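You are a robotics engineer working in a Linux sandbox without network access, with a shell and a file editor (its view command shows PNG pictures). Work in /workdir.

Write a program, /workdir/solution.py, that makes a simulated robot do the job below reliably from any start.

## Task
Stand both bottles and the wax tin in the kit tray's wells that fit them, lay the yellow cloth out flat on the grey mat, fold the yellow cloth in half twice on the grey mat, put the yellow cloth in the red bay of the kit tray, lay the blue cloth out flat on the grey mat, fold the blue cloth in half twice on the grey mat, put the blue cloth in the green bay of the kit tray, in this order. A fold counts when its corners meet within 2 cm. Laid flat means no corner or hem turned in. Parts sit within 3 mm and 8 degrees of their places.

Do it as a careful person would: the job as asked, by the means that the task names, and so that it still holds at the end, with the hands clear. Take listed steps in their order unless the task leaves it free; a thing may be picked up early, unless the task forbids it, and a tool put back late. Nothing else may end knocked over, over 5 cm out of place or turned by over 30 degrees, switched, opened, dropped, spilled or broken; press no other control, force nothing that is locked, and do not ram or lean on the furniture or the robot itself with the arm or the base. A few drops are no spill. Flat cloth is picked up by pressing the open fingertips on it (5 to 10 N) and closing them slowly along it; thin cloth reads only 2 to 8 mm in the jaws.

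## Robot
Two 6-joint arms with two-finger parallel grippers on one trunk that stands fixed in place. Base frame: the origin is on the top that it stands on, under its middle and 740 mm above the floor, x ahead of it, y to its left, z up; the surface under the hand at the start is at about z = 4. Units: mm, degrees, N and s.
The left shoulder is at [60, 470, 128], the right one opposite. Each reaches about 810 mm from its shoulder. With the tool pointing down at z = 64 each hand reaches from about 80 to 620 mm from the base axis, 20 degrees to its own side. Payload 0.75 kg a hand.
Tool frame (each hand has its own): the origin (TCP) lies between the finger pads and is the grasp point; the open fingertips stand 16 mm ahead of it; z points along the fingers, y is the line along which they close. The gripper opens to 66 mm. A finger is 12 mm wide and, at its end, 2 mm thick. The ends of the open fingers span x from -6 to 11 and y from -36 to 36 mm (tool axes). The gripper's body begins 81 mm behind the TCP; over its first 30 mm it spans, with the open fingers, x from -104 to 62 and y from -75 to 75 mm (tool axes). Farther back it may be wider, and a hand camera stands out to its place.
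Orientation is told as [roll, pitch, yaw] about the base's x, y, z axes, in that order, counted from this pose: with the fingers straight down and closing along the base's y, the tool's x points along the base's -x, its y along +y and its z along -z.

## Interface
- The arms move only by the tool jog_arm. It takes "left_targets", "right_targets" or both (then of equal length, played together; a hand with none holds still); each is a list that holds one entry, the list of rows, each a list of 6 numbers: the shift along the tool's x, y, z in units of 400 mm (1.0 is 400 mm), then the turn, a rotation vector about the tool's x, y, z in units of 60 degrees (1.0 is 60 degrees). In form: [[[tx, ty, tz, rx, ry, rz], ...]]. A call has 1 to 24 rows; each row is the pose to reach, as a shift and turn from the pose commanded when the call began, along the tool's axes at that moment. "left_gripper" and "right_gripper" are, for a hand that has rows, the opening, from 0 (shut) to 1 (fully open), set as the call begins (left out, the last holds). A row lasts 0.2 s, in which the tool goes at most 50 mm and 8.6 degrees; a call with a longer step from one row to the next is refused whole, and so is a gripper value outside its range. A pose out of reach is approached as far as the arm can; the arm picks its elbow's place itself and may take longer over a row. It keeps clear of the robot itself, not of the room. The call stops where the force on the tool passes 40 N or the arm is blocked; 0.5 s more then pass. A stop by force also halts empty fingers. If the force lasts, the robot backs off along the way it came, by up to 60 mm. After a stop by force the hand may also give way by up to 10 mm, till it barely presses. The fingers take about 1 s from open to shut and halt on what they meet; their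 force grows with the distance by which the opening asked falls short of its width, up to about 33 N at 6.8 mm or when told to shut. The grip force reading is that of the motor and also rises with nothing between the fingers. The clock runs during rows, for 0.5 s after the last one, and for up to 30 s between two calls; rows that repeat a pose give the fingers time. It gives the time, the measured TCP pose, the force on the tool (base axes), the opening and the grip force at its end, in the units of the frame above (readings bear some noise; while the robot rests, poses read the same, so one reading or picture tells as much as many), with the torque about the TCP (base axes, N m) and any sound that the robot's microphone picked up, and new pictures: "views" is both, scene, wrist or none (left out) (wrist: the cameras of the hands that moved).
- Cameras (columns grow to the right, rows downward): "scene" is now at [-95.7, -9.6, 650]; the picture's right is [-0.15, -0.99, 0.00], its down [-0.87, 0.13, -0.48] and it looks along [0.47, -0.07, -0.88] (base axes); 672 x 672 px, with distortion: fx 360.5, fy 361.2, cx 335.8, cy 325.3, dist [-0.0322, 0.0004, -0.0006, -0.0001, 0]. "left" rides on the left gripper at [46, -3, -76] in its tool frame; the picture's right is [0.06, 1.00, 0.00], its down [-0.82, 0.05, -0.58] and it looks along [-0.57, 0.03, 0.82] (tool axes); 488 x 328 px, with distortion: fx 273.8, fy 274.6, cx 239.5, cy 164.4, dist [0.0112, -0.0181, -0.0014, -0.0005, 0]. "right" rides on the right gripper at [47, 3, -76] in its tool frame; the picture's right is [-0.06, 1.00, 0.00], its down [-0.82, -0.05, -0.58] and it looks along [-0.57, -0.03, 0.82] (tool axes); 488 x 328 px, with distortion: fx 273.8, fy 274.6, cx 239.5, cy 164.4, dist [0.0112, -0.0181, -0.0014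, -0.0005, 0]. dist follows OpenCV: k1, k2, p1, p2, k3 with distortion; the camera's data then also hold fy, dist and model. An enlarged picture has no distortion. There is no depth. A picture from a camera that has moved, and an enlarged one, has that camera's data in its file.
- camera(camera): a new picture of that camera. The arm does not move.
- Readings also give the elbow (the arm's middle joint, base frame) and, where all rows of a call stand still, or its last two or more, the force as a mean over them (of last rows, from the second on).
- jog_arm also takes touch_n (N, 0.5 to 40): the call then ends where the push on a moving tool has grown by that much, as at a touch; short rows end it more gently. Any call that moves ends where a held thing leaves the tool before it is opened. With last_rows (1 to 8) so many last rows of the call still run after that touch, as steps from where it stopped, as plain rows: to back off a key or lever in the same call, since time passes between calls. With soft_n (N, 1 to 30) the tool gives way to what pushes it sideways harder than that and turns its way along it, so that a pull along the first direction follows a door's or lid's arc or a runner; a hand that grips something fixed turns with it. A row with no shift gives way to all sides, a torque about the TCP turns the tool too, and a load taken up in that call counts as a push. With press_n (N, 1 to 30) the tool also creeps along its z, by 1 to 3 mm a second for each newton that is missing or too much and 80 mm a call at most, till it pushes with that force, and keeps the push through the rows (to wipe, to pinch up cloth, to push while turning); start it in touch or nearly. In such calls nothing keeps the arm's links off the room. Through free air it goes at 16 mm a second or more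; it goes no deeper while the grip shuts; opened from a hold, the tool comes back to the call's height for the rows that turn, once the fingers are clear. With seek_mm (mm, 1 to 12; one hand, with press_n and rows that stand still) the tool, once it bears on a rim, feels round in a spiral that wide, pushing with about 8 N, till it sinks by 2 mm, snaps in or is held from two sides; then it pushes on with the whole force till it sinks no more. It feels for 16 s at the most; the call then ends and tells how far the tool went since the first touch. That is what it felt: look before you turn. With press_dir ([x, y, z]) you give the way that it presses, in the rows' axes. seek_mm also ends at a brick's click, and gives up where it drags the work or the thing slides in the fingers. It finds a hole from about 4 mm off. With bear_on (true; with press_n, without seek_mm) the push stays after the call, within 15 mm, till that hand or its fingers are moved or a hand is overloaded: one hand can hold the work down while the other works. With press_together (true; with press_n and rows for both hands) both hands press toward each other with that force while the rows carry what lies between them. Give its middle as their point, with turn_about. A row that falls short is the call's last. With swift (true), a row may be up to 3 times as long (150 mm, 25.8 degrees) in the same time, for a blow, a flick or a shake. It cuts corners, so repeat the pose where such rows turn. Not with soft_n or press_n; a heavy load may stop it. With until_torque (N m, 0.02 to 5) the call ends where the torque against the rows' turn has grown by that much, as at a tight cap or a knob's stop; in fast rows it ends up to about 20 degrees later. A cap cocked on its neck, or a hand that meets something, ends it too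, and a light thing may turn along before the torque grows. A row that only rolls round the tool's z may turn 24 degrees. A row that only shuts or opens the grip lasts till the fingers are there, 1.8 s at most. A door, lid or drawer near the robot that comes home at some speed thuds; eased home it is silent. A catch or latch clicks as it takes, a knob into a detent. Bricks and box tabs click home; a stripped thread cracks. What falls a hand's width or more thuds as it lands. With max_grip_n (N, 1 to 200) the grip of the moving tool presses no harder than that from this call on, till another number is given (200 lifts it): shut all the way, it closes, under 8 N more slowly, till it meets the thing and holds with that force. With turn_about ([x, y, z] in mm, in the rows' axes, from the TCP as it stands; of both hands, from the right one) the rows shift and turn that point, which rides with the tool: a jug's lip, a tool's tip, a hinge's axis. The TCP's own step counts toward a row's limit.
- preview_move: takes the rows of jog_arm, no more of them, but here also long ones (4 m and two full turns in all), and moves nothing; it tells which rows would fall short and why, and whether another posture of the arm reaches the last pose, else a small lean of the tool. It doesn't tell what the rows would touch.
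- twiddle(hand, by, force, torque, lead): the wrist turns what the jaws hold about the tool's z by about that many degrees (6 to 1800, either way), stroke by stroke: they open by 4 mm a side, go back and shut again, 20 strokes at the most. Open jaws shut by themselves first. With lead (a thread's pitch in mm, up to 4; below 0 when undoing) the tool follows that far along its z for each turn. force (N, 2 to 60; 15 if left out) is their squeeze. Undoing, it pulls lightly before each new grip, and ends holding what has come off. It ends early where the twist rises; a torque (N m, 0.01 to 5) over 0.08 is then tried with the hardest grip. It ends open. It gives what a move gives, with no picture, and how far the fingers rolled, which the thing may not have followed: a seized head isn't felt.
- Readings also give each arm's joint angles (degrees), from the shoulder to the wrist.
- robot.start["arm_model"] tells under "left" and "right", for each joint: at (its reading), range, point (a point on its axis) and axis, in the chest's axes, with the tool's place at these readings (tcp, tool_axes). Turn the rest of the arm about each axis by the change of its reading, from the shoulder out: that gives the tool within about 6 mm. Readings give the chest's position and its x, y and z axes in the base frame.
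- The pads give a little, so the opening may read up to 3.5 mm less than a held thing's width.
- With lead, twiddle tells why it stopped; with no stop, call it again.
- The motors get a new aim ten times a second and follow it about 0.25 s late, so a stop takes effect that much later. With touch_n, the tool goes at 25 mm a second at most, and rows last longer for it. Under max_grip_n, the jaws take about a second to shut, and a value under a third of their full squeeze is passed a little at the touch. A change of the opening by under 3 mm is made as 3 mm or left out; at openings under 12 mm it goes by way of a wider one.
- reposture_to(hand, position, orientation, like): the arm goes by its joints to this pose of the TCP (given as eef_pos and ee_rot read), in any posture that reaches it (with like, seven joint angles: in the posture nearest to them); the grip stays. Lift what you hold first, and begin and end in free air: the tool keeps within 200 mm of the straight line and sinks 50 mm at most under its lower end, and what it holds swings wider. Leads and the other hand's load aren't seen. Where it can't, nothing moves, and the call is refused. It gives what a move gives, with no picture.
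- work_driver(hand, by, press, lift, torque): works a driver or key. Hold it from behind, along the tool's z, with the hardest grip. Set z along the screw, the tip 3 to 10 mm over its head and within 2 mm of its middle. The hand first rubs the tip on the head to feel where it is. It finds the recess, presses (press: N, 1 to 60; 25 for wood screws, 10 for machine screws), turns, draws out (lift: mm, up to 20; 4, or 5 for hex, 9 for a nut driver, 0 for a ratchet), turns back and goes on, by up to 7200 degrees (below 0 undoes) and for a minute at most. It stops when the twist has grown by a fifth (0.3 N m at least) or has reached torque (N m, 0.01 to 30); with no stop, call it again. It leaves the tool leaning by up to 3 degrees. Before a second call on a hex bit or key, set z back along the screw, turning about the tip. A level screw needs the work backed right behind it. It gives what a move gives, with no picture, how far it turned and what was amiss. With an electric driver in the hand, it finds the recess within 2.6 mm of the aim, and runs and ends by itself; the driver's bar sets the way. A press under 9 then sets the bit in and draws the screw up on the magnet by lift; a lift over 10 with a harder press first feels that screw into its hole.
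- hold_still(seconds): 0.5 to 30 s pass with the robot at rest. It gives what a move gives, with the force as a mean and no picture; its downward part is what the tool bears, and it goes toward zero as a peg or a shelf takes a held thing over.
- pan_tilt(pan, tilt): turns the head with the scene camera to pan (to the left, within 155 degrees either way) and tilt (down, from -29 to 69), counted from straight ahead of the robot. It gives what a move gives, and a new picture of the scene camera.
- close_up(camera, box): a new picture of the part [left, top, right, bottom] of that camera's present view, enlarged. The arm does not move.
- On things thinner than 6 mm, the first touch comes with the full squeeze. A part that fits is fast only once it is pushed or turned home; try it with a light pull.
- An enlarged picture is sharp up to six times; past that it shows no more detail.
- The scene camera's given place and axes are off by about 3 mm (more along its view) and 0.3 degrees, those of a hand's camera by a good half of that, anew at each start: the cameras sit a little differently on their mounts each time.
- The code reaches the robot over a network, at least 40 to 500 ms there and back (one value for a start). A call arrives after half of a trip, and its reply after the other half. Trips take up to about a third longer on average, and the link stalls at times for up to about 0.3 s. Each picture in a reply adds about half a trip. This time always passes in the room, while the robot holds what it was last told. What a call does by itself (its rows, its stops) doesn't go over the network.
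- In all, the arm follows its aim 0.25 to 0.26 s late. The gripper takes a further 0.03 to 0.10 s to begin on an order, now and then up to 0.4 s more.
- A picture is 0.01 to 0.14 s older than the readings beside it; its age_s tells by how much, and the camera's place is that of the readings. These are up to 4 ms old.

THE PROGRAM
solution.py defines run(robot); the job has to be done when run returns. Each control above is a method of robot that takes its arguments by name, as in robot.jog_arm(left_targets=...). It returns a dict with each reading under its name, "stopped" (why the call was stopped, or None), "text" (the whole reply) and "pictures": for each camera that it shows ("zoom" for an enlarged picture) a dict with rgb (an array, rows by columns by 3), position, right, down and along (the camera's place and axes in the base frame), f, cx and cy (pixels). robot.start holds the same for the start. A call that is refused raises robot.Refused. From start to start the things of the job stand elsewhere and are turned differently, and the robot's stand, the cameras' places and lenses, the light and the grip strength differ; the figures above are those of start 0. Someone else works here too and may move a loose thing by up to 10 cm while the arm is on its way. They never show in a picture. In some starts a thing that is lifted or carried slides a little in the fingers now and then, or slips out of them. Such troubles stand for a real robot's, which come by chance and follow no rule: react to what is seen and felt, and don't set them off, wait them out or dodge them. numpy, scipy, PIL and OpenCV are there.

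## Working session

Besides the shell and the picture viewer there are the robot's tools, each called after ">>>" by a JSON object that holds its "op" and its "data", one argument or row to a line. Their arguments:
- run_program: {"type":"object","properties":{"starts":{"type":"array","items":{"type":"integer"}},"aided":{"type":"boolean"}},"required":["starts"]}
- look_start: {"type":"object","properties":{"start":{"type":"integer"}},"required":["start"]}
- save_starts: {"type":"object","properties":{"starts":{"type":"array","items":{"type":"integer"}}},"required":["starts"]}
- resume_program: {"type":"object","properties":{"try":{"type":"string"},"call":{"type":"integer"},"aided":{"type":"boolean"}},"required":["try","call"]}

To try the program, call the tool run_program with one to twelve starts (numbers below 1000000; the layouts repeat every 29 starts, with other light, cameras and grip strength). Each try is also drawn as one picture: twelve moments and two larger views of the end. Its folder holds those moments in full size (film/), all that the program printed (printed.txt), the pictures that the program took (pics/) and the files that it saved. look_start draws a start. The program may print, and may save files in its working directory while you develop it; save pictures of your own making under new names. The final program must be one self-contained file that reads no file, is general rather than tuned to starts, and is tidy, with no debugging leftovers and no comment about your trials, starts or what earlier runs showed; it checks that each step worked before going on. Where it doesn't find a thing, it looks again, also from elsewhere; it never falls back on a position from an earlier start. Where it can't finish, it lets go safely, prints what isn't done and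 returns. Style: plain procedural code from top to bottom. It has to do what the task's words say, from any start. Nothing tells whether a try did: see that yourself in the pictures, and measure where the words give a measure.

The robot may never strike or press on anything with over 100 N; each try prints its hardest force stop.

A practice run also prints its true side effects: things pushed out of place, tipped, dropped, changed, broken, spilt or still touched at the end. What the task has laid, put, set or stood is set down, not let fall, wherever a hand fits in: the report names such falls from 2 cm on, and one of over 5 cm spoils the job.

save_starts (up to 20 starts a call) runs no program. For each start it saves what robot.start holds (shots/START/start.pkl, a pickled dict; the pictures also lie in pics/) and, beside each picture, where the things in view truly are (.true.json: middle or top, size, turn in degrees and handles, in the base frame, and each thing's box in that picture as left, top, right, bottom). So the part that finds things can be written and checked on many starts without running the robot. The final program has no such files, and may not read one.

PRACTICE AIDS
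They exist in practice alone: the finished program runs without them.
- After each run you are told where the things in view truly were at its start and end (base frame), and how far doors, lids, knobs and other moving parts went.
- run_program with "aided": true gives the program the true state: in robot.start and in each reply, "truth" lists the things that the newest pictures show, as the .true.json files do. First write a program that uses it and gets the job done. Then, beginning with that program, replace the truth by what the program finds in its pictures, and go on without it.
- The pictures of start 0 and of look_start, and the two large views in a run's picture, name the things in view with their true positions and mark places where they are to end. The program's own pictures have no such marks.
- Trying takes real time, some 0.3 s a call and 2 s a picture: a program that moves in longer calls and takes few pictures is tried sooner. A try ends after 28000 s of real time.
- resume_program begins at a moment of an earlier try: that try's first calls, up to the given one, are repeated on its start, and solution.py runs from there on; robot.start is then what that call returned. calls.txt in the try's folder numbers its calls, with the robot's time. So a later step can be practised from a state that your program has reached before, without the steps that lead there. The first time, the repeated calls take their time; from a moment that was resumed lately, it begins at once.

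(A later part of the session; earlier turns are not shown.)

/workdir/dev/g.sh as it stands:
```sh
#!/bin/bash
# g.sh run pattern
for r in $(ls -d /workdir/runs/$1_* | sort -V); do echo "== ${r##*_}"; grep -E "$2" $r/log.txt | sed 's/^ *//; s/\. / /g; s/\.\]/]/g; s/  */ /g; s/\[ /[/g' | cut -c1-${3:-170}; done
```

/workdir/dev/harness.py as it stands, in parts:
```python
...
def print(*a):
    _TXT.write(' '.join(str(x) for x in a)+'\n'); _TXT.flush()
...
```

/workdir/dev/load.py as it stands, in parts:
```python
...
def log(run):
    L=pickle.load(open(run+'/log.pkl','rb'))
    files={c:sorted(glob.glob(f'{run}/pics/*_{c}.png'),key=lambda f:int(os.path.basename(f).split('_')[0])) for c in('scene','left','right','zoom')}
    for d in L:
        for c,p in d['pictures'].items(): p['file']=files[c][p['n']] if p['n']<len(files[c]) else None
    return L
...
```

```bash
cd /workdir; for n in 021 022 023 024; do echo "#### $n"; dev/g.sh $n "OWN (one|two)|FOLD[12] |FOLDED|RESULT" 120 | grep -v "^==" | head -24; done; cat dev/src_022/p7_fold.py | sed -n 28,110p
```

```text
#### 021
#### 022
FOLD1 -1.0
FOLD1 -1.0
FOLD1 1.0
FOLD1 -1.0
FOLD1 1.0
FOLD1 -1.0
FOLD1 -1.0
FOLD1 1.0
FOLD1 -1.0
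FOLD1 1.0
FOLD1 1.0
FOLD1 1.0
FOLD1 -1.0
FOLD1 1.0
FOLD1 -1.0
FOLD1 1.0
FOLD1 -1.0
FOLD1 1.0
FOLD1 -1.0
FOLD1 1.0
FOLD1 1.0
FOLD1 1.0
FOLD1 -1.0
FOLD1 1.0
#### 023
OWN one [[213, 51, 8], [213, 48, 5], [459, 56, 5], [459, 51, 18]]
OWN one [[264, 62, 16], [269, 67, 8], [504, 14, 5], [509, 49, 10]]
OWN one [[268, 56, 13], [278, 47, 13], [520, 41, 5], [512, 40, 10]]
OWN two [[268, 59, 9], [273, 55, 7], [324, 7, 27], [265, 52, 9]]
OWN one [[264, 32, 16], [230, 46, 5], [473, 53, 21], [495, 41, 21]]
OWN one [[255, 4, 5], [279, 25, 8], [520, 52, 15], [492, 55, 6]]
OWN one [[287, 34, 17], [260, 50, 6], [492, 31, 8], [519, 49, 10]]
OWN two [[321, 23, 5], [410, -58, 5], [411, -34, 9], [401, 53, 7]]
OWN one [[184, 55, 18], [184, 55, 5], [431, 50, 14], [428, 44, 10]]
OWN one [[234, 51, 5], [247, 38, 5], [490, 50, 5], [489, 50, 6]]
OWN one [[250, 66, 10], [241, 34, 9], [494, 47, 7], [496, 37, 5]]
OWN two [[372, 29, 5], [371, -110, 5], [429, -14, 10], [400, 38, 5]]
OWN one [[250, 39, 7], [227, 49, 5], [470, 38, 10], [486, 42, 5]]
OWN one [[259, 51, 9], [256, 48, 5], [503, 49, 5], [513, 50, 5]]
OWN two [[264, 51, 5], [258, 48, 5], [346, -33, 17], [258, 59, 18]]
OWN one [[272, 50, 6], [272, 46, 5], [522, 49, 5], [518, 53, 5]]
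OWN one [[245, 51, 13], [252, 47, 12], [504, 52, 5], [479, 38, 18]]
OWN two [[265, 65, 5], [260, 49, 14], [321, 19, 11], [241, 25, 7]]
OWN one [[231, 30, 5], [260, 63, 5], [484, 27, 5], [481, 65, 12]]
OWN two [[230, 38, 5], [261, 62, 5], [312, -49, 18], [205, 69, 1]]
OWN one [[247, 40, 13], [229, 43, 7], [485, 55, 5], [490, 51, 5]]
OWN two [[327, 51, 5], [404, -49, 5], [423, -108, 5], [395, 45, 5]]
#### 024
OWN one [[218, 71, 12], [231, 60, 9], [475, 59, 5], [462, 52, 14]]
OWN two [[343, -6, 5], [349, -27, 5], [326, 22, 5], [288, 24, 8]]
OWN one [[243, 71, 6], [257, 75, 5], [511, 43, 5], [492, 67, 9]]
OWN two [[311, 35, 5], [349, 5, 12], [359, 26, 5], [296, 38, 12]]
OWN one [[260, 61, 22], [263, 61, 5], [489, 29, 25], [494, 52, 22]]
OWN two [[376, -84, 6], [395, -60, 6], [342, -26, 21], [311, -7, 17]]
OWN one [[238, 40, 21], [242, 44, 5], [495, 55, 5], [490, 56, 6]]
OWN two [[398, -56, 5], [392, -32, 5], [361, 23, 5], [308, 33, 5]]
OWN one [[267, 68, 22], [256, 71, 5], [483, 27, 6], [508, 35, 5]]
OWN one [[199, 69, 13], [196, 71, 11], [447, 67, 8], [449, 67, 8]]
OWN two [[284, 4, 7], [316, 11, 5], [306, 11, 19], [266, 7, 5]]
OWN one [[201, 67, 22], [210, 63, 13], [451, 59, 5], [409, 33, 16]]
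OWN two [[272, -18, 5], [325, 14, 5], [346, 20, 5], [276, -17, 33]]
OWN one [[238, 54, 5], [242, 58, 5], [495, 44, 5], [487, 71, 9]]
OWN two [[305, -49, 11], [351, -43, 6], [358, -58, 5], [316, -15, 8]]
OWN one [[243, 66, 13], [241, 60, 5], [494, 70, 5], [491, 60, 14]]
OWN two [[306, 23, 6], [342, -5, 11], [311, 19, 7], [297, 8, 18]]
OWN one [[211, 56, 5], [215, 67, 5], [442, 52, 7], [458, 84, 5]]
OWN two [[267, -106, 8], [258, -98, 7], [253, -94, 16], [227, -81, 5]]
OWN one [[248, 74, 13], [246, 71, 13], [475, 38, 5], [483, 56, 21]]
OWN two [[270, -16, 5], [285, 16, 5], [304, -7, 5], [289, 9, 21]]
OWN one [[246, 55, 5], [250, 58, 5], [497, 45, 10], [485, 47, 8]]
OWN two [[346, -54, 13], [340, -58, 20], [321, -30, 9], [277, -26, 5]]
OWN one [[260, 57, 20], [237, 61, 5], [474, 58, 9], [495, 62, 5]]
    downs = poses_at(1, {hand: np.r_[ends[hand], z] for hand in pinches})
    carry(*arc, raised(downs, 18), pace=15, views="wrist")
    held_state()
    set_down(downs, inwards, stroke)


def fold_across(shape, way):
    """Lay the corners that lie that way along x on the other two, with both hands."""
    corners, depth = corner_tips(shape), OPTION["depth"]
    tips = {hand: dict(corners[k], bite=(depth, 9)) for hand, k in zip(HANDS, (3, 2) if way > 0 else (0, 1))}
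    goals = {hand: corners[k] for hand, k in zip(HANDS, (0, 1) if way > 0 else (3, 2))}
    plan = pair_pinch(tips, shape["middle"])
    if plan is None:
        raise Setback("the corners are out of reach")
    deeper = pinch_pair(plan)
    starts, ends = ({hand: side[hand]["place"] + (depth + deeper[hand]) * side[hand]["inward"] for hand in HANDS} for side in (tips, goals))
    fold_over(starts, ends, plan["poses"], plan["yaws"], {hand: goals[hand]["inward"] for hand in HANDS}, 22, MAT_TOP + 10, depth)


def scoop(edge, inward, depth, yaw=None):
    """Take all layers of an edge with the right hand. Returns its pose, and the place of the cloth that it pins."""
    place = edge + inward * (depth - 8) / 2
    p = flat_pinch("right", place, inward) if yaw is None else pinch_pose("right", place, yaw)
    deeper = pinch({"right": p}, {"right": depth + 8}, {"right": inward})["right"]
    return p, edge + (depth + deeper) * inward


def fold_middle(shape):
    """Lift the folded cloth by its middle line, so that its halves hang together, and draw it down to the right."""
    near_left, near_right, far_right, far_left = shape["corners"]
    near, far = (near_left + near_right) / 2, (far_left + far_right) / 2
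    middle, across = (near + far) / 2, unit(far - near)
    if OPTION["hands"] == 1:
        poses = {"right": flat_pinch("right", middle, toward(heading(across) + 90))}
        places = {"right": middle}
    else:
        places = {"left": near + 14 * across, "right": far - 16 * across}
        for left, right in ((21, -21), (24, -17), (27, -13)):
            poses = {hand: facing(hand, tip_pose(np.r_[places[hand], MAT_TOP + 6 * abs(np.sin(np.radians(lean)))], heading(across) + turn, lean * across))
                     for hand, lean, turn in (("left", left, 180), ("right", right, 0))}
            if all(reachable(hand, p, 14) and reachable(hand, shifted(p, [0, 0, 70]), 4) for hand, p in poses.items()):
                break
        else:
            OPTION["hands"] = 1
            return fold_middle(shape)
    pinch(poses, dict.fromkeys(poses, OPTION["width"]), dict.fromkeys(poses, np.zeros(2)), OPTION["force"])
    end = np.array([np.clip(middle[0], state["mat"][0] - 60, state["mat"][0] + 20), state["mat"][1] - 105 if OPTION["hands"] == 1 else -95])

    def held(centre, z, tilt=0.0):
        return holding_poses({hand: np.r_[centre + 0.96 * (place - middle), MAT_TOP + z] for hand, place in places.items()},
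                             {hand: p[3] for hand, p in poses.items()}, dict.fromkeys(poses, (0, tilt)))

    carry(held(middle, 70), held(middle, 140), pace=15)
    carry(held(end + [0, 180], 140), pace=15, rest=3)
    scene_zoom(np.array([[*end + [-60, 260], 0], [*end + [60, 100], 0], [*end + [0, 180], 200]]))
    held_state()
    downs = held(end, 9, 25)
    carry(*[held(end + [0, back], z, tilt) for back, z, tilt in ((165, 128, 0), (130, 108, 0), (85, 72, 8), (35, 36, 18))], raised(downs, 14), pace=15)
    set_down(downs, dict.fromkeys(poses, np.array([0, 1.0])), 18 if OPTION["hands"] == 1 else -5)


def stow(shape, felt):
    """Take the folded cloth by its spine and draw it into its bay."""
    _, near, far, _ = shape["corners"]
    inward, tray = toward(heading(far - near) + 90), state["tray"]
    p, held = scoop(edge_at(shape, (near + far) / 2, inward), inward, OPTION["bite"], heading(inward) - 90)
    back = toward(tray[2] + 90)
    end = placed(BAYS[felt], tray) - back * ((shape["corners"].mean(0) - held) @ inward + 8)
    yaw = heading(back) - 90
    carry({"right": holding_pose("right", np.r_[held - 10 * inward, 50], p[3])}, {"right": holding_pose("right", np.r_[end + 180 * back, 72], yaw)}, pace=20)
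    resync("right")
    down = facing("right", tip_pose(np.r_[end, TRAY_FLOOR + 12], yaw, -10 * back))
    carry({"right": holding_pose("right", np.r_[end + 60 * back, 66], yaw)}, raised({"right": down}, 20), pace=15)
    set_down({"right": down}, {"right": back}, 12)
```

```bash
cd /workdir; dev/g.sh 025 "SEEN.*area (0.9|1.0)|SPAN|STROKE|FOLD1" 140 | sed 's/SEEN [a-z]* area//' | head -150
```

```text
== start12
SPAN 190 way -1.0 [1.7, 1.4]
 0.95 [238 247 254 252] [15 4 5 6] rag 11 | 0.93 top 19.0 X154/1/7 U141/1/13 o111/1/1 o106/1/1
STROKE [4, 2]
STROKE [-1, 5]
 1.00 [258 252 247 255] [7 10 1 1] rag 5 | 0.98 top 18.0 o102/1/7 o97/1/14 o112/1/1 o108/1/1
FOLD1
SPAN 210 way 1.0 [1.8, 1.4]
 0.97 [257 249 245 256] [18 13 3 3] rag 11 | 0.96 top 19.0 o103/1/5 U175/1/15 o111/1/1 o97/2/1
STROKE [2, 2]
STROKE [3, 4]
 0.96 [251 240 252 254] [12 0 4 5] rag 4 | 0.94 top 17.0 m131/1/2 U175/0/12 o108/1/1 o100/2/1
STROKE [3, 1]
 0.97 [249 244 253 255] [9 0 8 2] rag 4 | 0.95 top 17.0 o102/0/3 U177/1/13 o109/1/1 o99/2/1
FOLD1
SPAN 166 way -1.0 [3.4, 2.8]
SPAN 206 way -1.0 [2.5, 1.8]
SPAN 209 way 1.0 [1.9, 2.0]
SPAN 203 way -1.0 [2.0, 1.9]
SPAN 202 way 1.0 [2.5, 2.0]
SPAN 202 way -1.0 [2.0, 1.8]
SPAN 210 way 1.0 [2.4, 1.7]
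SPAN 200 way -1.0 [1.9, 2.0]
SPAN 208 way 1.0 [2.0, 2.2]
SPAN 204 way -1.0 [2.0, 1.8]
SPAN 200 way 1.0 [2.2, 2.0]
SPAN 199 way 1.0 [1.8, 1.9]
 0.94 [252 228 254 261] [13 23 7 22] rag 19 | 0.92 top 25.0 U126/7/13 U169/16/16 o103/4/1 o112/1/8
SPAN 197 way 1.0 [1.8, 1.7]
== start13
SPAN 204 way -1.0 [1.7, 1.7]
 0.99 [249 245 255 261] [6 5 4 4] rag 4 | 0.98 top 20.0 o116/1/5 U126/0/13 o110/1/1 o104/1/1
STROKE [4, 1]
STROKE [2, 4]
 1.00 [256 254 249 256] [6 3 4 3] rag 3 | 0.97 top 13.0 o114/1/5 o114/1/4 o110/1/1 o114/1/1
FOLD1
SPAN 188 way 1.0 [1.6, 2.5]
 0.97 [252 254 248 246] [13 7 22 3] rag 12 | 0.93 top 22.0 X164/2/7 m120/0/13 m134/1/2 o58/2/11
 0.96 [252 245 254 249] [13 5 20 7] rag 10 | 0.93 top 22.0 X160/2/7 m119/0/12 m134/0/1 o63/2/11
STROKE [4, 4]
STROKE [7, 3]
 0.90 [230 238 256 235] [1 3 7 10] rag 9 | 0.87 top 16.0 m132/0/7 o115/0/6 o107/1/1 o61/2/12
SPAN 195 way 1.0 [1.8, 1.6]
 0.93 [253 221 249 255] [6 10 2 18] rag 31 | 0.91 top 25.0 o89/0/1 m122/1/13 o100/1/15 m118/0/7
SPAN 195 way 1.0 [1.6, 2.1]
 0.98 [254 257 250 251] [14 5 20 3] rag 14 | 0.95 top 18.0 X164/1/8 o116/1/1 o97/1/10 o89/1/11
STROKE [4, 1]
STROKE [-2, 3]
 0.94 [250 261 236 238] [9 8 10 2] rag 7 | 0.9 top 18.0 m123/0/5 o118/0/1 m121/1/1 o91/2/11
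STROKE [4, 3]
 1.01 [255 257 252 254] [12 3 8 3] rag 3 | 0.98 top 14.0 m126/1/6 o118/1/1 o110/0/1 o95/2/10
SPAN 205 way 1.0 [2.0, 1.7]
 0.99 [254 249 248 257] [6 8 4 16] rag 5 | 0.97 top 17.0 o98/0/1 o109/1/11 o95/2/13 o97/1/7
STROKE [2, 2]
STROKE [4, 3]
== start14
SPAN 163 way 1.0 [7.0, 2.7]
SPAN 174 way 1.0 [1.5, 2.0]
 0.95 [259 260 231 236] [3 8 14 1] rag 29 | 0.92 top 23.0 o97/0/1 o114/1/1 o117/1/10 o95/1/15
SPAN 207 way 1.0 [1.7, 1.9]
 1.00 [253 256 256 253] [1 15 7 13] rag 5 | 0.98 top 18.0 o94/1/3 U139/1/10 o95/1/14 U165/3/9
STROKE [4, 2]
STROKE [4, 4]
 1.01 [255 251 258 253] [1 12 4 4] rag 4 | 0.99 top 16.0 o95/1/2 U130/0/9 o85/1/11 o97/1/12
FOLD1
SPAN 157 way -1.0 [2.0, 2.0]
SPAN 166 way -1.0 [1.5, 1.5]
 0.98 [253 258 248 249] [8 22 1 4] rag 12 | 0.96 top 15.0 o95/1/1 U155/1/9 o88/1/1 o108/1/1
STROKE [3, 3]
STROKE [3, 3]
 1.00 [255 255 251 251] [5 15 4 3] rag 5 | 0.98 top 14.0 o97/0/1 X162/2/8 o114/1/1 o110/1/1
 0.99 [257 251 255 249] [7 15 3 5] rag 5 | 0.98 top 15.0 o99/0/1 X163/2/8 o93/1/1 o110/1/1
STROKE [9, 4]
 0.95 [251 251 243 242] [2 13 2 2] rag 6 | 0.93 top 16.0 o99/0/1 m125/0/4 o94/2/1 o109/2/1
SPAN 213 way -1.0 [2.0, 0.7]
 0.98 [255 254 250 249] [25 12 7 3] rag 17 | 0.95 top 20.0 U173/8/11 U166/1/12 o116/1/15 o108/1/1
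STROKE [3, 1]
STROKE [3, 4]
 0.99 [254 259 251 247] [10 8 5 6] rag 6 | 0.97 top 20.0 X144/0/6 U147/1/10 m121/1/14 o111/1/1
FOLD1
== start15
SPAN 172 way -1.0 [1.8, 1.5]
 0.97 [245 241 252 261] [7 2 4 5] rag 8 | 0.95 top 19.0 o86/1/1 U158/1/14 o114/1/1 o106/1/1
STROKE [4, 1]
STROKE [3, 4]
 1.00 [258 252 250 255] [7 10 4 0] rag 11 | 0.97 top 18.0 o92/0/1 o97/0/14 o113/1/1 o99/1/1
STROKE [6, 4]
 0.97 [249 240 253 257] [5 4 1 5] rag 7 | 0.95 top 17.0 o95/0/1 o97/0/11 o110/1/1 o108/1/1
SPAN 209 way -1.0 [1.7, 1.5]
 1.01 [253 256 255 255] [10 18 1 2] rag 4 | 1.0 top 20.0 U158/5/14 U167/3/16 o95/1/5 o88/2/9
STROKE [4, 2]
STROKE [0, 4]
 0.99 [254 256 249 249] [2 19 1 2] rag 5 | 0.96 top 20.0 U126/1/9 U162/1/16 o110/1/3 o88/1/8
STROKE [3, 5]
 0.98 [248 250 253 251] [1 7 1 7] rag 6 | 0.96 top 14.0 U127/0/9 o117/1/9 o101/0/3 o108/2/1
FOLD1
SPAN 202 way 1.0 [1.3, 2.0]
SPAN 226 way 1.0 [1.5, 1.5]
 0.98 [250 256 259 243] [11 6 10 5] rag 7 | 0.96 top 22.0 U139/4/10 o107/1/2 o86/1/17 o100/2/18
STROKE [3, 0]
STROKE [-6, 5]
 0.96 [247 247 252 241] [1 1 3 0] rag 5 | 0.94 top 17.0 U145/1/11 o112/1/6 o94/2/13 o81/2/10
 0.96 [247 247 252 241] [1 1 3 0] rag 5 | 0.94 top 17.0 U145/1/11 o112/1/6 o94/2/13 o80/2/10
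SPAN 218 way -1.0 [1.5, 1.5]
 1.01 [254 255 251 254] [5 7 1 2] rag 4 | 0.98 top 14.0 o91/1/8 o115/0/10 m127/1/1 X141/2/1
STROKE [4, 3]
STROKE [2, 6]
 1.03 [257 256 255 257] [1 6 1 2] rag 2 | 1.0 top 12.0 o94/1/4 o110/1/6 m122/2/1 m122/2/1
FOLD1
== start16
SPAN 158 way -1.0 [1.6, 1.6]
 0.90 [226 259 258 237] [9 4 6 7] rag 40 | 0.89 top 37.0 o94/0/3 o107/1/6 o112/0/1 o89/2/1
SPAN 212 way -1.0 [1.6, 1.6]
 1.01 [254 256 254 254] [10 17 1 4] rag 3 | 0.99 top 15.0 U162/1/11 X173/15/8 o101/1/1 o103/1/4
STROKE [3, 4]
STROKE [2, 3]
 1.01 [254 256 255 253] [6 13 1 4] rag 4 | 0.99 top 21.0 U144/0/11 U142/5/17 o97/0/5 o99/1/4
 1.00 [258 249 256 252] [6 13 1 5] rag 4 | 0.99 top 21.0 U136/1/10 U146/6/17 o101/1/1 o104/1/2
STROKE [2, 4]
 1.02 [256 255 257 253] [5 14 1 2] rag 4 | 1.0 top 21.0 U136/0/9 U150/4/17 o104/1/1 o100/1/3
SPAN 218 way -1.0 [1.6, 1.6]
 1.01 [255 255 255 256] [10 9 4 2] rag 4 | 0.98 top 16.0 o100/0/6 U158/0/12 m130/1/1 m126/1/1
STROKE [3, 1]
STROKE [2, 4]
 1.00 [253 257 255 250] [1 5 10 1] rag 4 | 0.98 top 14.0 o94/1/5 m129/0/8 X163/8/1 o113/1/1
FOLD1
SPAN 205 way 1.0 [1.6, 1.9]
SPAN 196 way 1.0 [1.6, 1.9]
 0.99 [251 259 251 252] [4 3 25 2] rag 20 | 0.98 top 16.0 o113/0/1 o113/1/8 U127/1/12 o101/2/6
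STROKE [3, 2]
STROKE [2, 4]
 1.00 [252 256 251 251] [1 4 7 3] rag 4 | 0.97 top 17.0 m118/0/1 o110/1/6 X153/1/6 o104/2/1
FOLD1
SPAN 160 way -1.0 [1.6, 1.9]
SPAN 190 way -1.0 [1.6, 1.9]
SPAN 204 way 1.0 [1.9, 2.2]
SPAN 210 way 1.0 [1.6, 1.9]
SPAN 192 way 1.0 [1.6, 1.6]
 0.96 [249 254 255 246] [28 10 12 7] rag 21 | 0.94 top 30.0 U164/2/26 U146/1/15 o116/0/6 X143/2/1
STROKE [4, 3]
STROKE [3, 4]
 0.91 [237 232 256 246] [9 1 7 10] rag 15 | 0.88 top 16.0 o102/0/2 U145/0/12 m123/0/5 m135/1/1
SPAN 212 way 1.0 [1.6, 1.6]
 0.97 [253 254 248 250] [17 1 22 8] rag 15 | 0.96 top 22.0 m134/0/7 o108/0/1 X173/12/1 U153/1/16
STROKE [4, 2]
STROKE [2, 3]
 0.98 [251 258 249 252] [6 4 16 8] rag 12 | 0.95 top 22.0 o84/0/5 m129/0/1 o101/1/2 U153/0/14
 1.00 [257 251 255 254] [7 3 16 9] rag 11 | 0.95 top 22.0 o84/1/5 m122/0/1 o106/1/1 U145/0/14
STROKE [4, 2]
 0.97 [246 257 253 246] [7 0 14 6] rag 11 | 0.93 top 18.0 o90/0/9 o113/0/1 o101/1/2 U154/0/14
```

```bash
cd /workdir; cat dev/tips.py | head -40; cat > dev/f1.py <<'E'
import sys,re,glob,ast
import numpy as np
for n in sys.argv[1:]:
  for r in sorted(glob.glob(f'/workdir/runs/{n}_*')):
    L=open(r+'/log.txt').read().split('\n')
    for i,l in enumerate(L):
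        if l.strip()=='FOLD1':
            flat=[x for x in L[i-3:i] if 'OWN flat' in x]; seen=[x for x in L[i-6:i] if 'SEEN' in x]
            j=i; pin=[]; rows=[]
            while j<len(L) and 'OWN one' not in L[j] and 'SETBACK' not in L[j]:
                if 'PINCH' in L[j]: pin.append(L[j].strip()[6:]); rows=L[j-3:j]
                j+=1
            if j>=len(L) or 'OWN one' not in L[j]: continue
            c=np.array(ast.literal_eval(re.search(r'\[\[.*?\]\]',L[j]).group()))
            print(r[-2:],'near',(c[0]-c[1])[:2],'far',(c[3]-c[2])[:2],pin,seen[-1].split('top')[1][5:] if seen else '')
E
python3 dev/f1.py 025
```

```text
import sys; sys.path.insert(0,'/workdir/dev')
from load import *
exec(src())
def cam_of(d):
    st=pickle.loads(d['state']); return nudged(pic(d),st['scene error']),st
def true_of(L,i,name):
    for d in L[i::-1]:
        for t in d.get('truth') or []:
            if t['name']==name: return t
def draw(cam,sh,t,shift,z=3):
    im=cam['rgb'].copy()
    px=lambda p:tuple(int(v) for v in project(cam,np.r_[p[:2],z if len(p)<3 else p[2]]))
    if t:
        for k,c in enumerate(t['own_corners']): cv2.circle(im,px(np.array(c)+shift),5,(255,0,255),-1)
    if sh:
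        for tp in sh['tips']:
            cv2.line(im,px(tp['place']),px(tp['place']-12*tp['inward']),(255,0,0),2); q=px(tp['place']-22*tp['inward'])
            cv2.putText(im,'%d'%(100*tp['clean']),(q[0]-12,q[1]+8),0,0.8,(0,0,0),4);cv2.putText(im,'%d'%(100*tp['clean']),(q[0]-12,q[1]+8),0,0.8,(255,255,255),2)
    return im
if __name__=='__main__':
    ims=[]
    for n in (9,10):
      for r in runs(n):
        L=log(r)
        zs=[i for i,d in enumerate(L) if 'zoom' in d['pictures']][2:]
        for i in zs[:1]+zs[-1:]:
            cam,st=cam_of(L[i]); shift=np.r_[st['mat'][:2]-true_of(L,i,'grey mat')['top'][:2],0]
            col=max(('yellow','blue'),key=lambda c:cloth_mask(cam,c).sum())
            sh=cloth_shape(cam,col,3); ims.append(label(draw(cam,sh,true_of(L,i,col+' cloth'),shift),f'{r[-8:]} {i} {sh["area"]:.0f}'))
    show(ims[:15],5,scale=0.5)
    print(np.array(L[0]['arm_model']['left']['range']))
12 near [6 1] far [5 3] ["0 [('l', 6.1, 0), ('r', 6.1, -4)]"]  o102/1/7 o97/1/14 o112/1/1 o108/1/1
12 near [-18   5] far [-7 10] ["0 [('l', 4.3, 0), ('r', 3.4, -1)]"]  o102/0/3 U177/1/13 o109/1/1 o99/2/1
13 near [1 4] far [1 3] ["0 [('l', 2.2, 1), ('r', 4.5, -3)]"]  o114/1/5 o114/1/4 o110/1/1 o114/1/1
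14 near [-4  6] far [-2 -3] ["0 [('l', 2.4, 2), ('r', 6.5, -5)]"]  o95/1/2 U130/0/9 o85/1/11 o97/1/12
14 near [10 -3] far [10 -4] ["0 [('l', 2.6, -1), ('r', 3.1, 0)]"]  X144/0/6 U147/1/10 m121/1/14 o111/1/1
15 near [-4  0] far [-8 19] ["0 [('l', 6.0, 0), ('r', 6.7, -2)]"]  U127/0/9 o117/1/9 o101/0/3 o108/2/1
15 near [-3  5] far [-1  1] ["0 [('l', 6.7, -1), ('r', 5.0, -1)]"]  o94/1/4 o110/1/6 m122/2/1 m122/2/1
16 near [3 4] far [15 15] ["0 [('l', 5.0, 0), ('r', 7.1, -4)]"]  o94/1/5 m129/0/8 X163/8/1 o113/1/1
16 near [2 4] far [ 8 21] ["0 [('l', 3.1, -1), ('r', 5.3, -3)]"]  m118/0/1 o110/1/6 X153/1/6 o104/2/1
17 near [-4  3] far [ 5 24] ["0 [('l', 4.2, -1), ('r', 0.0, -7)]", "4 [('r', 2.3, 6)]"]  m122/1/10 o106/0/5 o86/2/11 o98/0/1
17 near [12  7] far [11 -3] ["0 [('l', 5.2, -1), ('r', 7.3, -3)]"]  o115/0/6 o103/0/7 U145/0/10 o118/0/2
18 near [-1 10] far [ 1 -1] ["0 [('l', 6.5, 0), ('r', 1.7, 0)]"]  o102/1/2 o89/1/2 o112/0/1 o101/1/1
18 near [11 -8] far [ 5 -4] ["0 [('l', 7.8, 1), ('r', 4.8, -2)]"]  U152/1/9 o109/2/1 o97/0/15 o115/1/1
19 near [-4  1] far [-11   3] ["0 [('l', 2.6, -1), ('r', 5.8, -5)]"]  m128/0/6 o87/0/4 m126/1/1 X152/1/1
19 near [-3  4] far [-15  -4] ["0 [('l', 2.2, 3), ('r', 5.0, -3)]"]  o92/1/3 o100/1/1 o77/1/19 X157/0/7
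21 near [ 7 13] far [-2 -6] ["0 [('l', 5.9, 1), ('r', 1.7, -2)]"]  o105/1/8 o102/0/1 m134/0/1 X157/5/1
23 near [9 0] far [3 3] ["0 [('l', 5.4, -1), ('r', 6.8, -4)]"]  X146/0/8 U140/1/13 U126/0/18 o90/1/9
23 near [11  7] far [14 -1] ["0 [('l', 7.5, 1), ('r', 4.9, -2)]"]  o105/1/1 o108/1/2 X171/1/6 X147/2/1
```

```bash
cd /workdir; for s in 12 16 17; do echo == $s; grep -E "UNFOLD|SEEN|PINCH|SPAN|PAIR" runs/025_start$s/log.txt | grep -A5 UNFOLD | cut -c1-170; done; python3 dev/sq.py 025 6 240 12:8:13 16:14:19 17:5:10 18:13:18 2>&1 | tail -3
```

```text
== 12
   UNFOLD True
   PINCH 0 [('l', 4.0, 24), ('r', 3.7, 18)]
   SPAN 166 way -1.0 [3.4, 2.8]
   SEEN yellow area 0.46 [237. 112. 267. 134.] [31. 10.  8.  8.] rag 23 | 0.44 top 29.0 D[28, 33, 173, 173, 188, 191] z[16. 22.  8. 29.]
   PAIR ([[372.0, 104.0], [380.0, -154.0]], np.float64(0.719))
   PINCH 0 [('l', 2.8, 21), ('r', 1.9, 19)]
== 16
   UNFOLD True
   PINCH 0 [('l', 1.9, 23), ('r', 1.9, 17)]
   SPAN 160 way -1.0 [1.6, 1.9]
   SEEN blue area 0.57 [150. 237. 212. 251.] [49. 11. 18. 33.] rag 60 | 0.57 top 42.0 D[57, 186, 193, 193, 228, 259] z[ 5. 35.  5. 20.]
   PAIR ([[474.0, -29.0], [351.0, -178.0]], np.float64(0.299))
   PINCH 0 [('l', 1.6, 19), ('r', 1.9, 20)]
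== 17
   UNFOLD True
   PINCH 0 [('l', 2.9, 21), ('r', 8.0, 16)]
   SPAN 180 way -1.0 [2.9, 7.3]
   SEEN yellow area 0.55 [262. 213. 185. 198.] [33. 25. 17. 70.] rag 75 | 0.53 top 32.0 D[12, 194, 196, 211, 214, 221] z[31.  5. 32. 26.]
   PAIR ([[281.0, 96.0], [267.0, -125.0]], np.float64(0.187))
   PINCH 0 [('l', 2.1, 24), ('r', 3.1, 23)]
```

View /workdir/view/a.png

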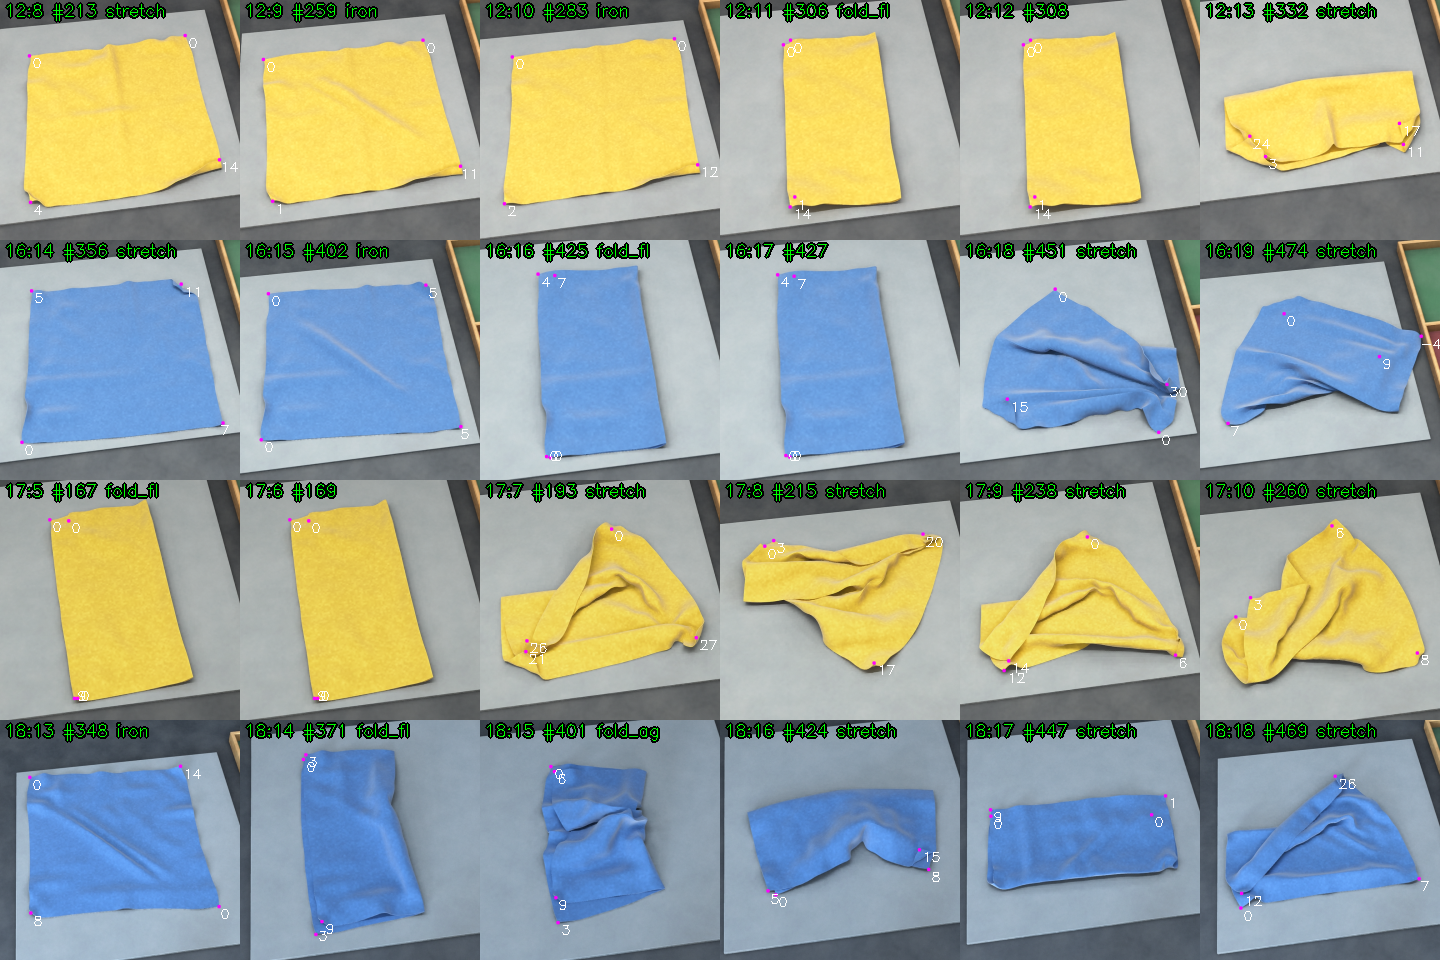

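```bash
cd /workdir; grep -n "bear_on" dev/src_02*/p*.py | cut -c1-150; grep -h -B14 -A12 "bear_on" dev/src_024/p*.py | head -60; cat dev/sim.py; cat dev/ed.py
```

```text
dev/src_023b/p5_hold.py:193:    press([other], 4, force=14, bear_on=True)
dev/src_024/p5_hold.py:193:    press([other], 4, force=14, bear_on=True)
def flat_pinch(hand, place, line):
    """The handiest pose with both fingertips on the top at place and the jaws along line."""
    ways = [p for p in (pinch_pose(hand, place, heading(line) + turn) for turn in (90, -90)) if p is not None]
    if not ways:
        raise Setback("out of reach")
    return min(ways, key=lambda p: abs(p[3] - outward(hand, place)))


def stroke_flat(tip, hand, far):
    """Hold the cloth down with the other hand, and stroke a corner flat from far inside it."""
    other, inward = HANDS[hand == "left"], tip["inward"]
    poses = {hand: flat_pinch(hand, tip["place"] + far * inward, inward), other: flat_pinch(other, tip["place"] + 280 * inward, inward)}
    travel(raised(poses, 60), dict.fromkeys(HANDS, 0))
    touch_down(poses, (22,), 2)
    press([other], 4, force=14, bear_on=True)
    if OPTION["iron"] == "contact":
        for _ in range(3):
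            left = (tip_of(where(hand))[:2] - tip["place"]) @ inward
            if left < 4:
                break
            move({hand: shifted(state["aim"][hand], tip["place"] - 10 * inward - tip_of(where(hand))[:2])}, pace=7, press_n=1)
    else:
        glide({hand: at_height(poses[hand], where(hand)[2] + OPTION["iron"])}, {hand: -(far - 3) * inward})
        press([hand], 4, force=3)
    print("   STROKE", round((tip_of(where(hand))[:2] - tip["place"]) @ inward), round(cross(inward, tip_of(where(hand))[:2] - tip["place"])))
    for each in HANDS:
        resync(each)
# dry run of planning functions on a logged state
import sys; sys.path.insert(0,'/workdir/dev')
from load import *
exec(open('/workdir/solution.py').read().split('# ======== dev harness')[0])
L=log(runs(20)[int(sys.argv[1])]); i=[i for i,d in enumerate(L) if 'do_cloth' in d['stack']][0]
state.update(pickle.loads(L[i-1]['state'])); state['reply']=[d for d in L[:i] if d['what']=='jog_arm'][-1]
import time
class R:
    rows=0
    def jog_arm(s,**kw):
        r=dict(state['reply'],stopped=None)
        for h in HANDS:
            if h+'_targets' in kw:
                rows=np.array([[0]*6]+kw[h+'_targets'][0]); st=np.linalg.norm(np.diff(rows[:,:3],axis=0),axis=1).max()*400
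                rot=Rotation.from_rotvec(rows[:,3:]*60,degrees=True); tu=np.degrees((rot[:-1].inv()*rot[1:]).magnitude()).max()
                assert st<50 and tu<8.6,(st,tu)
                p,a=state['command'][h]; r[h+'_eef_pos']=p+a@rows[-1,:3]*400; r[h+'_ee_rot']=Rotation.from_matrix(a@rot[-1].as_matrix()@FINGERS_DOWN).as_euler('xyz',degrees=True); r[h+'_finger_gap']=1.5; r[h+'_gripper_force']=30; r[h+'_joint angles']=np.insert(inverse(h,r[h+'_eef_pos'],a@rot[-1].as_matrix())[0],2,0)
                n=len(rows)-1
        old=state['reply']; state['reply']=r; P={h:where(h) for h in HANDS}; state['reply']=old; s.rows+=n
        s.worst=min(s.worst,clearance(P)); s.at=[f.name for f in __import__('traceback').extract_stack()][-5:-1] if s.worst==clearance(P) else getattr(s,'at',0); s.bad+=[(h,P[h].round(),joints_for(h,P[h])[0][3:].round(),round(joints_for(h,P[h])[1])) for h in HANDS if not reachable(h,P[h],0)]
        return r
state['robot']=R(); held_state=lambda:0
def square(mid,turn=0,half=(126.5,126.5)):
    c=placed(np.array([[-1,1],[-1,-1],[1,-1],[1,1]])*half,np.r_[mid,turn]); o=np.vstack([np.linspace(a,b,int(distance(a,b)),endpoint=False) for a,b in zip(c,np.roll(c,-1,0))])
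    return squared_up({'outline':o,'middle':np.array(mid,float),'area':253.**2})
def attempt(name,f):
    r=state['robot']; r.worst=999; r.bad=[]; r.rows=0; t=time.time()
    try: f()
    except Setback as e: _p('SETBACK',e)
    park(*HANDS); _p(name,'clear %.0f'%r.worst,'rows',r.rows,'cpu %.1f'%(time.time()-t),r.bad[:2],r.at if r.worst<12 else '')
_p=print; print=lambda *a:0; scene_zoom=lambda *a:0
if __name__=='__main__':
  for h in HANDS: resync(h)
  _p([(read_joints(h).round(),state['reply'][h+'_joint angles']) for h in HANDS])
  m=lay_middle(); sh=square(m,5); T=corner_tips(sh); _p(state['mat'])
  tent_state=tent_note=lambda *s:0
  OPTION.update(crimp=8,drag=80,pleat=40,tent=22,surplus=0,centre=3,open=66,bite=40,flip=0)
  for mid,turn in ((m,5),(m+[25,0],-12),(m-[25,15],12)):
    sh=square(mid,turn); sh['missing']=np.array([30,5,30,5])
    attempt('iron',lambda:iron_corners(sh,-1))
    attempt('fold1',lambda:fold_flat(sh))
  cloth_shape=lambda *a:None
  for t,turn in ((22,3),(40,-10),(22,10)):
    half=square([np.clip(340,state['mat'][0]-25,state['mat'][0]+25),-40],turn,(126,63))
    OPTION.update(tent=t); attempt('fold2',lambda:fold_again(half,'yellow'))
  pk=square([325,-50],3,(63,63))
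  for felt in (RED,GREEN): attempt('stow',lambda:stow(pk,felt))
  T=[dict(t,bite=(50.,-8.)) for t in corner_tips(half)]; plan=best_pair(half,[T[0],T[3]],253); _p('unfold',plan and plan['cost'])
  if plan: attempt('unfold',lambda:stretch_and_lay(plan,253))
  T=[dict(t,bite=(50.,-8.)) for t in corner_tips(pk)]; attempt('unfold2',lambda:hang_and_trail(dict(pk,tips=T[3:]),253))
def sub(f,a,b):
    f='/workdir/'+f; s=open(f).read(); assert s.count(a)==1,(f,a,s.count(a)); open(f,'w').write(s.replace(a,b))
def between(f,a,b,new):
    f='/workdir/'+f; s=open(f).read(); i=s.index(a); j=s.index(b,i) if b else len(s); open(f,'w').write(s[:i]+new+s[j:])
```

```bash
cd /workdir; grep -E "fold_again" runs/025_start15/log.txt | head -42 | cut -c1-230 | sed 's/fold_again>//; s/  */ /g'
```

```text
#244 attempt>pinch>travel t=406.6 w=3 |r n18 [359.6 -96. 101.9 -80.6 -4. 31.8] F[-6.6, -6.6, 0.5] g39.8/0.1
#247 pinch>touch_down>move t=409.9 w=3 |r n3 [362.6 -88.9 21.1 -81.3 -4.7 32.2] F[-1.1, -1.3, 8.7] g39.9/0.9
#250 attempt>pinch t=413.3 w=3 |r n3 [361.2 -84.5 20.8 -81. -4.5 32.8] F[-1.4, -1.2, 13.4] g3.6/3.5
#251 attempt>pinch>stay t=414.3 w=2 |r n2 [361.2 -84.5 20.8 -81.1 -4.6 32.8] F[-1.5, 0.0, 12.8] g3.8/3.8
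#252 attempt>carry>move t=415.9 w=5 |r n5 [358.1 -97.6 36.9 -81.8 -6.3 29.5] F[0.3, 1.2, -7.0] g1.5/32.6
#253 attempt>settle>move t=416.7 w=2 |r n1 [363.2 -92. 59.8 -81.5 -5. 31.3] F[0.4, 1.4, -5.8] g1.5/33.5
#254 attempt>scene_zoom close_up t=None w=1 zoom:11
#255 attempt>travel t=420.8 w=9 |l n16 [349. 15.4 87.4 -81.8 4.3 -31.5] F[-5.6, 7.9, 0.7] g65.9/0.1
#256 touch_down>descend>move t=421.6 w=2 |l n1 [355.5 7.9 58.8 -81.7 5. -32.3] F[0.0, -1.3, 3.0] g65.9/0.0
#257 touch_down>descend>move t=422.7 w=2 |l n2 [353.7 14.2 35.6 -81.6 4.8 -31.8] F[0.5, -1.9, 3.6] g65.9/0.1
#258 attempt>touch_down>move t=423.9 w=3 |l n3 [355.9 11.7 24.9 -80.8 5.2 -32.6] F[-2.4, 3.8, 13.2] g65.9/0.1
#259 touch_down>press>stay t=425.1 w=3 |l n3 [355.6 12. 24.9 -80.8 5.2 -32.4] F[-0.1, -0.6, 4.5] g65.9/0.0
#260 touch_down>press>stay t=426.1 w=2 |l n2 [355.7 12. 25. -80.8 5.2 -32.4] F[-3.1, 3.5, 5.6] g65.9/0.2
#261 attempt>move t=427.1 w=2 |l n2 [355.2 12.6 24.8 -81. 5. -32.2] F[0.7, -0.2, 3.1] g65.9/0.1
#262 attempt>stay t=433.8 w=21 left:8 |l n6 [353.4 12. 25. -81. 5.1 -31.8] F[0.1, -1.0, 3.3] g3.1/11.2
#263 attempt>tent_state>scene_zoom close_up t=None w=2 zoom:12
#264 drape>carry>move t=435.4 w=5 |l n4 [348.7 18.9 60.3 -81.4 1.1 -29.8] F[0.1, -2.4, -5.9] g3.1/12.0 |r n4 [363.4 -91.5 92.7 -81.7 -2.4 31.9] F[4.2, 5.4, -5.3] g1.5/32.7
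#265 drape>carry>move t=439.5 w=14 right:8 left:9 |l n17 [471.5 44.5 176.3 -81.4 3.4 -32.8] F[-12.8, 11.1, -4.7] g3.1/11.8 |r n17 [475.6 -63.8 181.1 -81.1 -2.1 32.7] F[-13.8, -8.2, -4.3] g1.5/33.2
#266 drape>carry>move t=444.2 w=18 |l n20 [281.9 13.7 31. -81. 24.5 -27.5] F[3.9, -10.4, -4.4] g3.1/11.3 |r n20 [290.7 -92.7 38.3 -81.6 1. 31.9] F[2.5, 4.3, -0.1] g1.5/33.2
#269 drape>set_down>stay t=448.0 w=5 |l n2 [278.8 12.9 33. -81.5 24.8 -29.2] F[0.8, -1.9, -0.1] g13.2/0.0 |r n2 [284.6 -90.8 30.5 -81.1 0.4 32.6] F[1.0, 1.3, 0.3] g12.6/0.0
#483 attempt>pinch>travel t=810.4 w=4 |r n21 [358.6 -99.7 101. -86.3 -0.7 32.3] F[-7.1, -5.3, 0.9] g39.8/0.2
#486 pinch>touch_down>move t=813.7 w=2 |r n3 [361.4 -92.5 20.8 -87.4 -1.2 32.7] F[-0.1, -1.2, 10.7] g39.9/0.4
#489 attempt>pinch t=817.1 w=5 |r n3 [360.5 -90.1 20.8 -87. -1.2 33.2] F[-3.2, -2.8, 12.4] g6.0/13.7
#490 attempt>pinch>stay t=818.1 w=2 |r n2 [360.5 -90.1 20.8 -87.1 -1.2 33.3] F[-1.8, -2.5, 13.2] g6.0/13.5
#491 attempt>carry>move t=819.9 w=5 |r n3 [ 354.9 -101.1 22.4 -87.5 -2.9 30. ] F[0.1, 2.3, -4.5] g1.7/32.6
#492 attempt>settle>move t=820.7 w=3 |r n1 [359. -98. 39.2 -87.4 -1.9 31.5] F[0.2, 1.5, -5.1] g1.7/33.3
#493 attempt>scene_zoom close_up t=None w=1 zoom:28
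#494 attempt>carry>move t=822.4 w=4 |r n4 [ 366.5 -111.9 42.4 -87.4 -1.4 32.1] F[7.5, 7.3, -3.7] g1.7/32.8
#495 attempt>settle>move t=823.2 w=2 |r n1 [ 363.2 -114.6 43.7 -87.1 -1.6 32.2] F[8.1, 7.5, -4.3] g1.7/33.5
#496 attempt>scene_zoom close_up t=None w=1 zoom:29
#497 attempt>carry>move t=824.5 w=3 |r n2 [ 367.3 -120.7 43.8 -87.2 -1.5 32.2] F[7.9, 6.9, -4.4] g1.7/33.1
#498 attempt>scene_zoom close_up t=None w=1 zoom:30
#499 attempt>travel t=828.6 w=11 |l n16 [358.3 -12.3 88.2 -87.4 1. -31.4] F[-7.5, 9.0, 2.1] g65.9/0.1
#500 touch_down>descend>move t=829.4 w=2 |l n1 [363.2 -18.7 61.1 -87.7 1.8 -32.6] F[0.5, -1.5, 4.2] g65.9/0.0
#501 touch_down>descend>move t=830.4 w=3 |l n2 [363.2 -16.1 34.8 -87.1 1.8 -32.5] F[0.9, -1.1, 4.0] g65.9/0.2
#502 attempt>touch_down>move t=831.6 w=4 |l n3 [363.5 -17.2 25.1 -86.8 1.9 -33. ] F[0.9, 0.2, 12.1] g65.9/0.0
#503 touch_down>press>stay t=832.8 w=4 |l n3 [363.4 -16.9 25. -86.6 1.9 -32.9] F[0.2, 0.1, 5.5] g65.9/0.0
#504 touch_down>press>stay t=833.8 w=3 |l n2 [363.3 -16.8 25.1 -86.8 1.9 -32.8] F[1.2, -1.6, 4.7] g65.9/0.0
#505 attempt>move t=834.8 w=4 |l n2 [362.6 -15.4 24.9 -87. 1.6 -32.4] F[-0.6, -0.1, 2.6] g65.9/0.1
#506 attempt>stay t=838.2 w=17 left:11 |l n6 [363.9 -13.3 25.1 -86.9 1.5 -32. ] F[3.0, -3.5, 5.5] g2.8/32.6
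#507 attempt>tent_state>scene_zoom close_up t=None w=3 zoom:31
#508 drape>carry>move t=839.9 w=8 |l n4 [358. -9.1 57.7 -86.9 -0.1 -29.5] F[1.7, -2.1, -6.5] g2.8/32.6 |r n4 [ 362. -123. 90.6 -86.7 -2.5 31.7] F[0.6, 2.2, -5.7] g1.7/32.6
```

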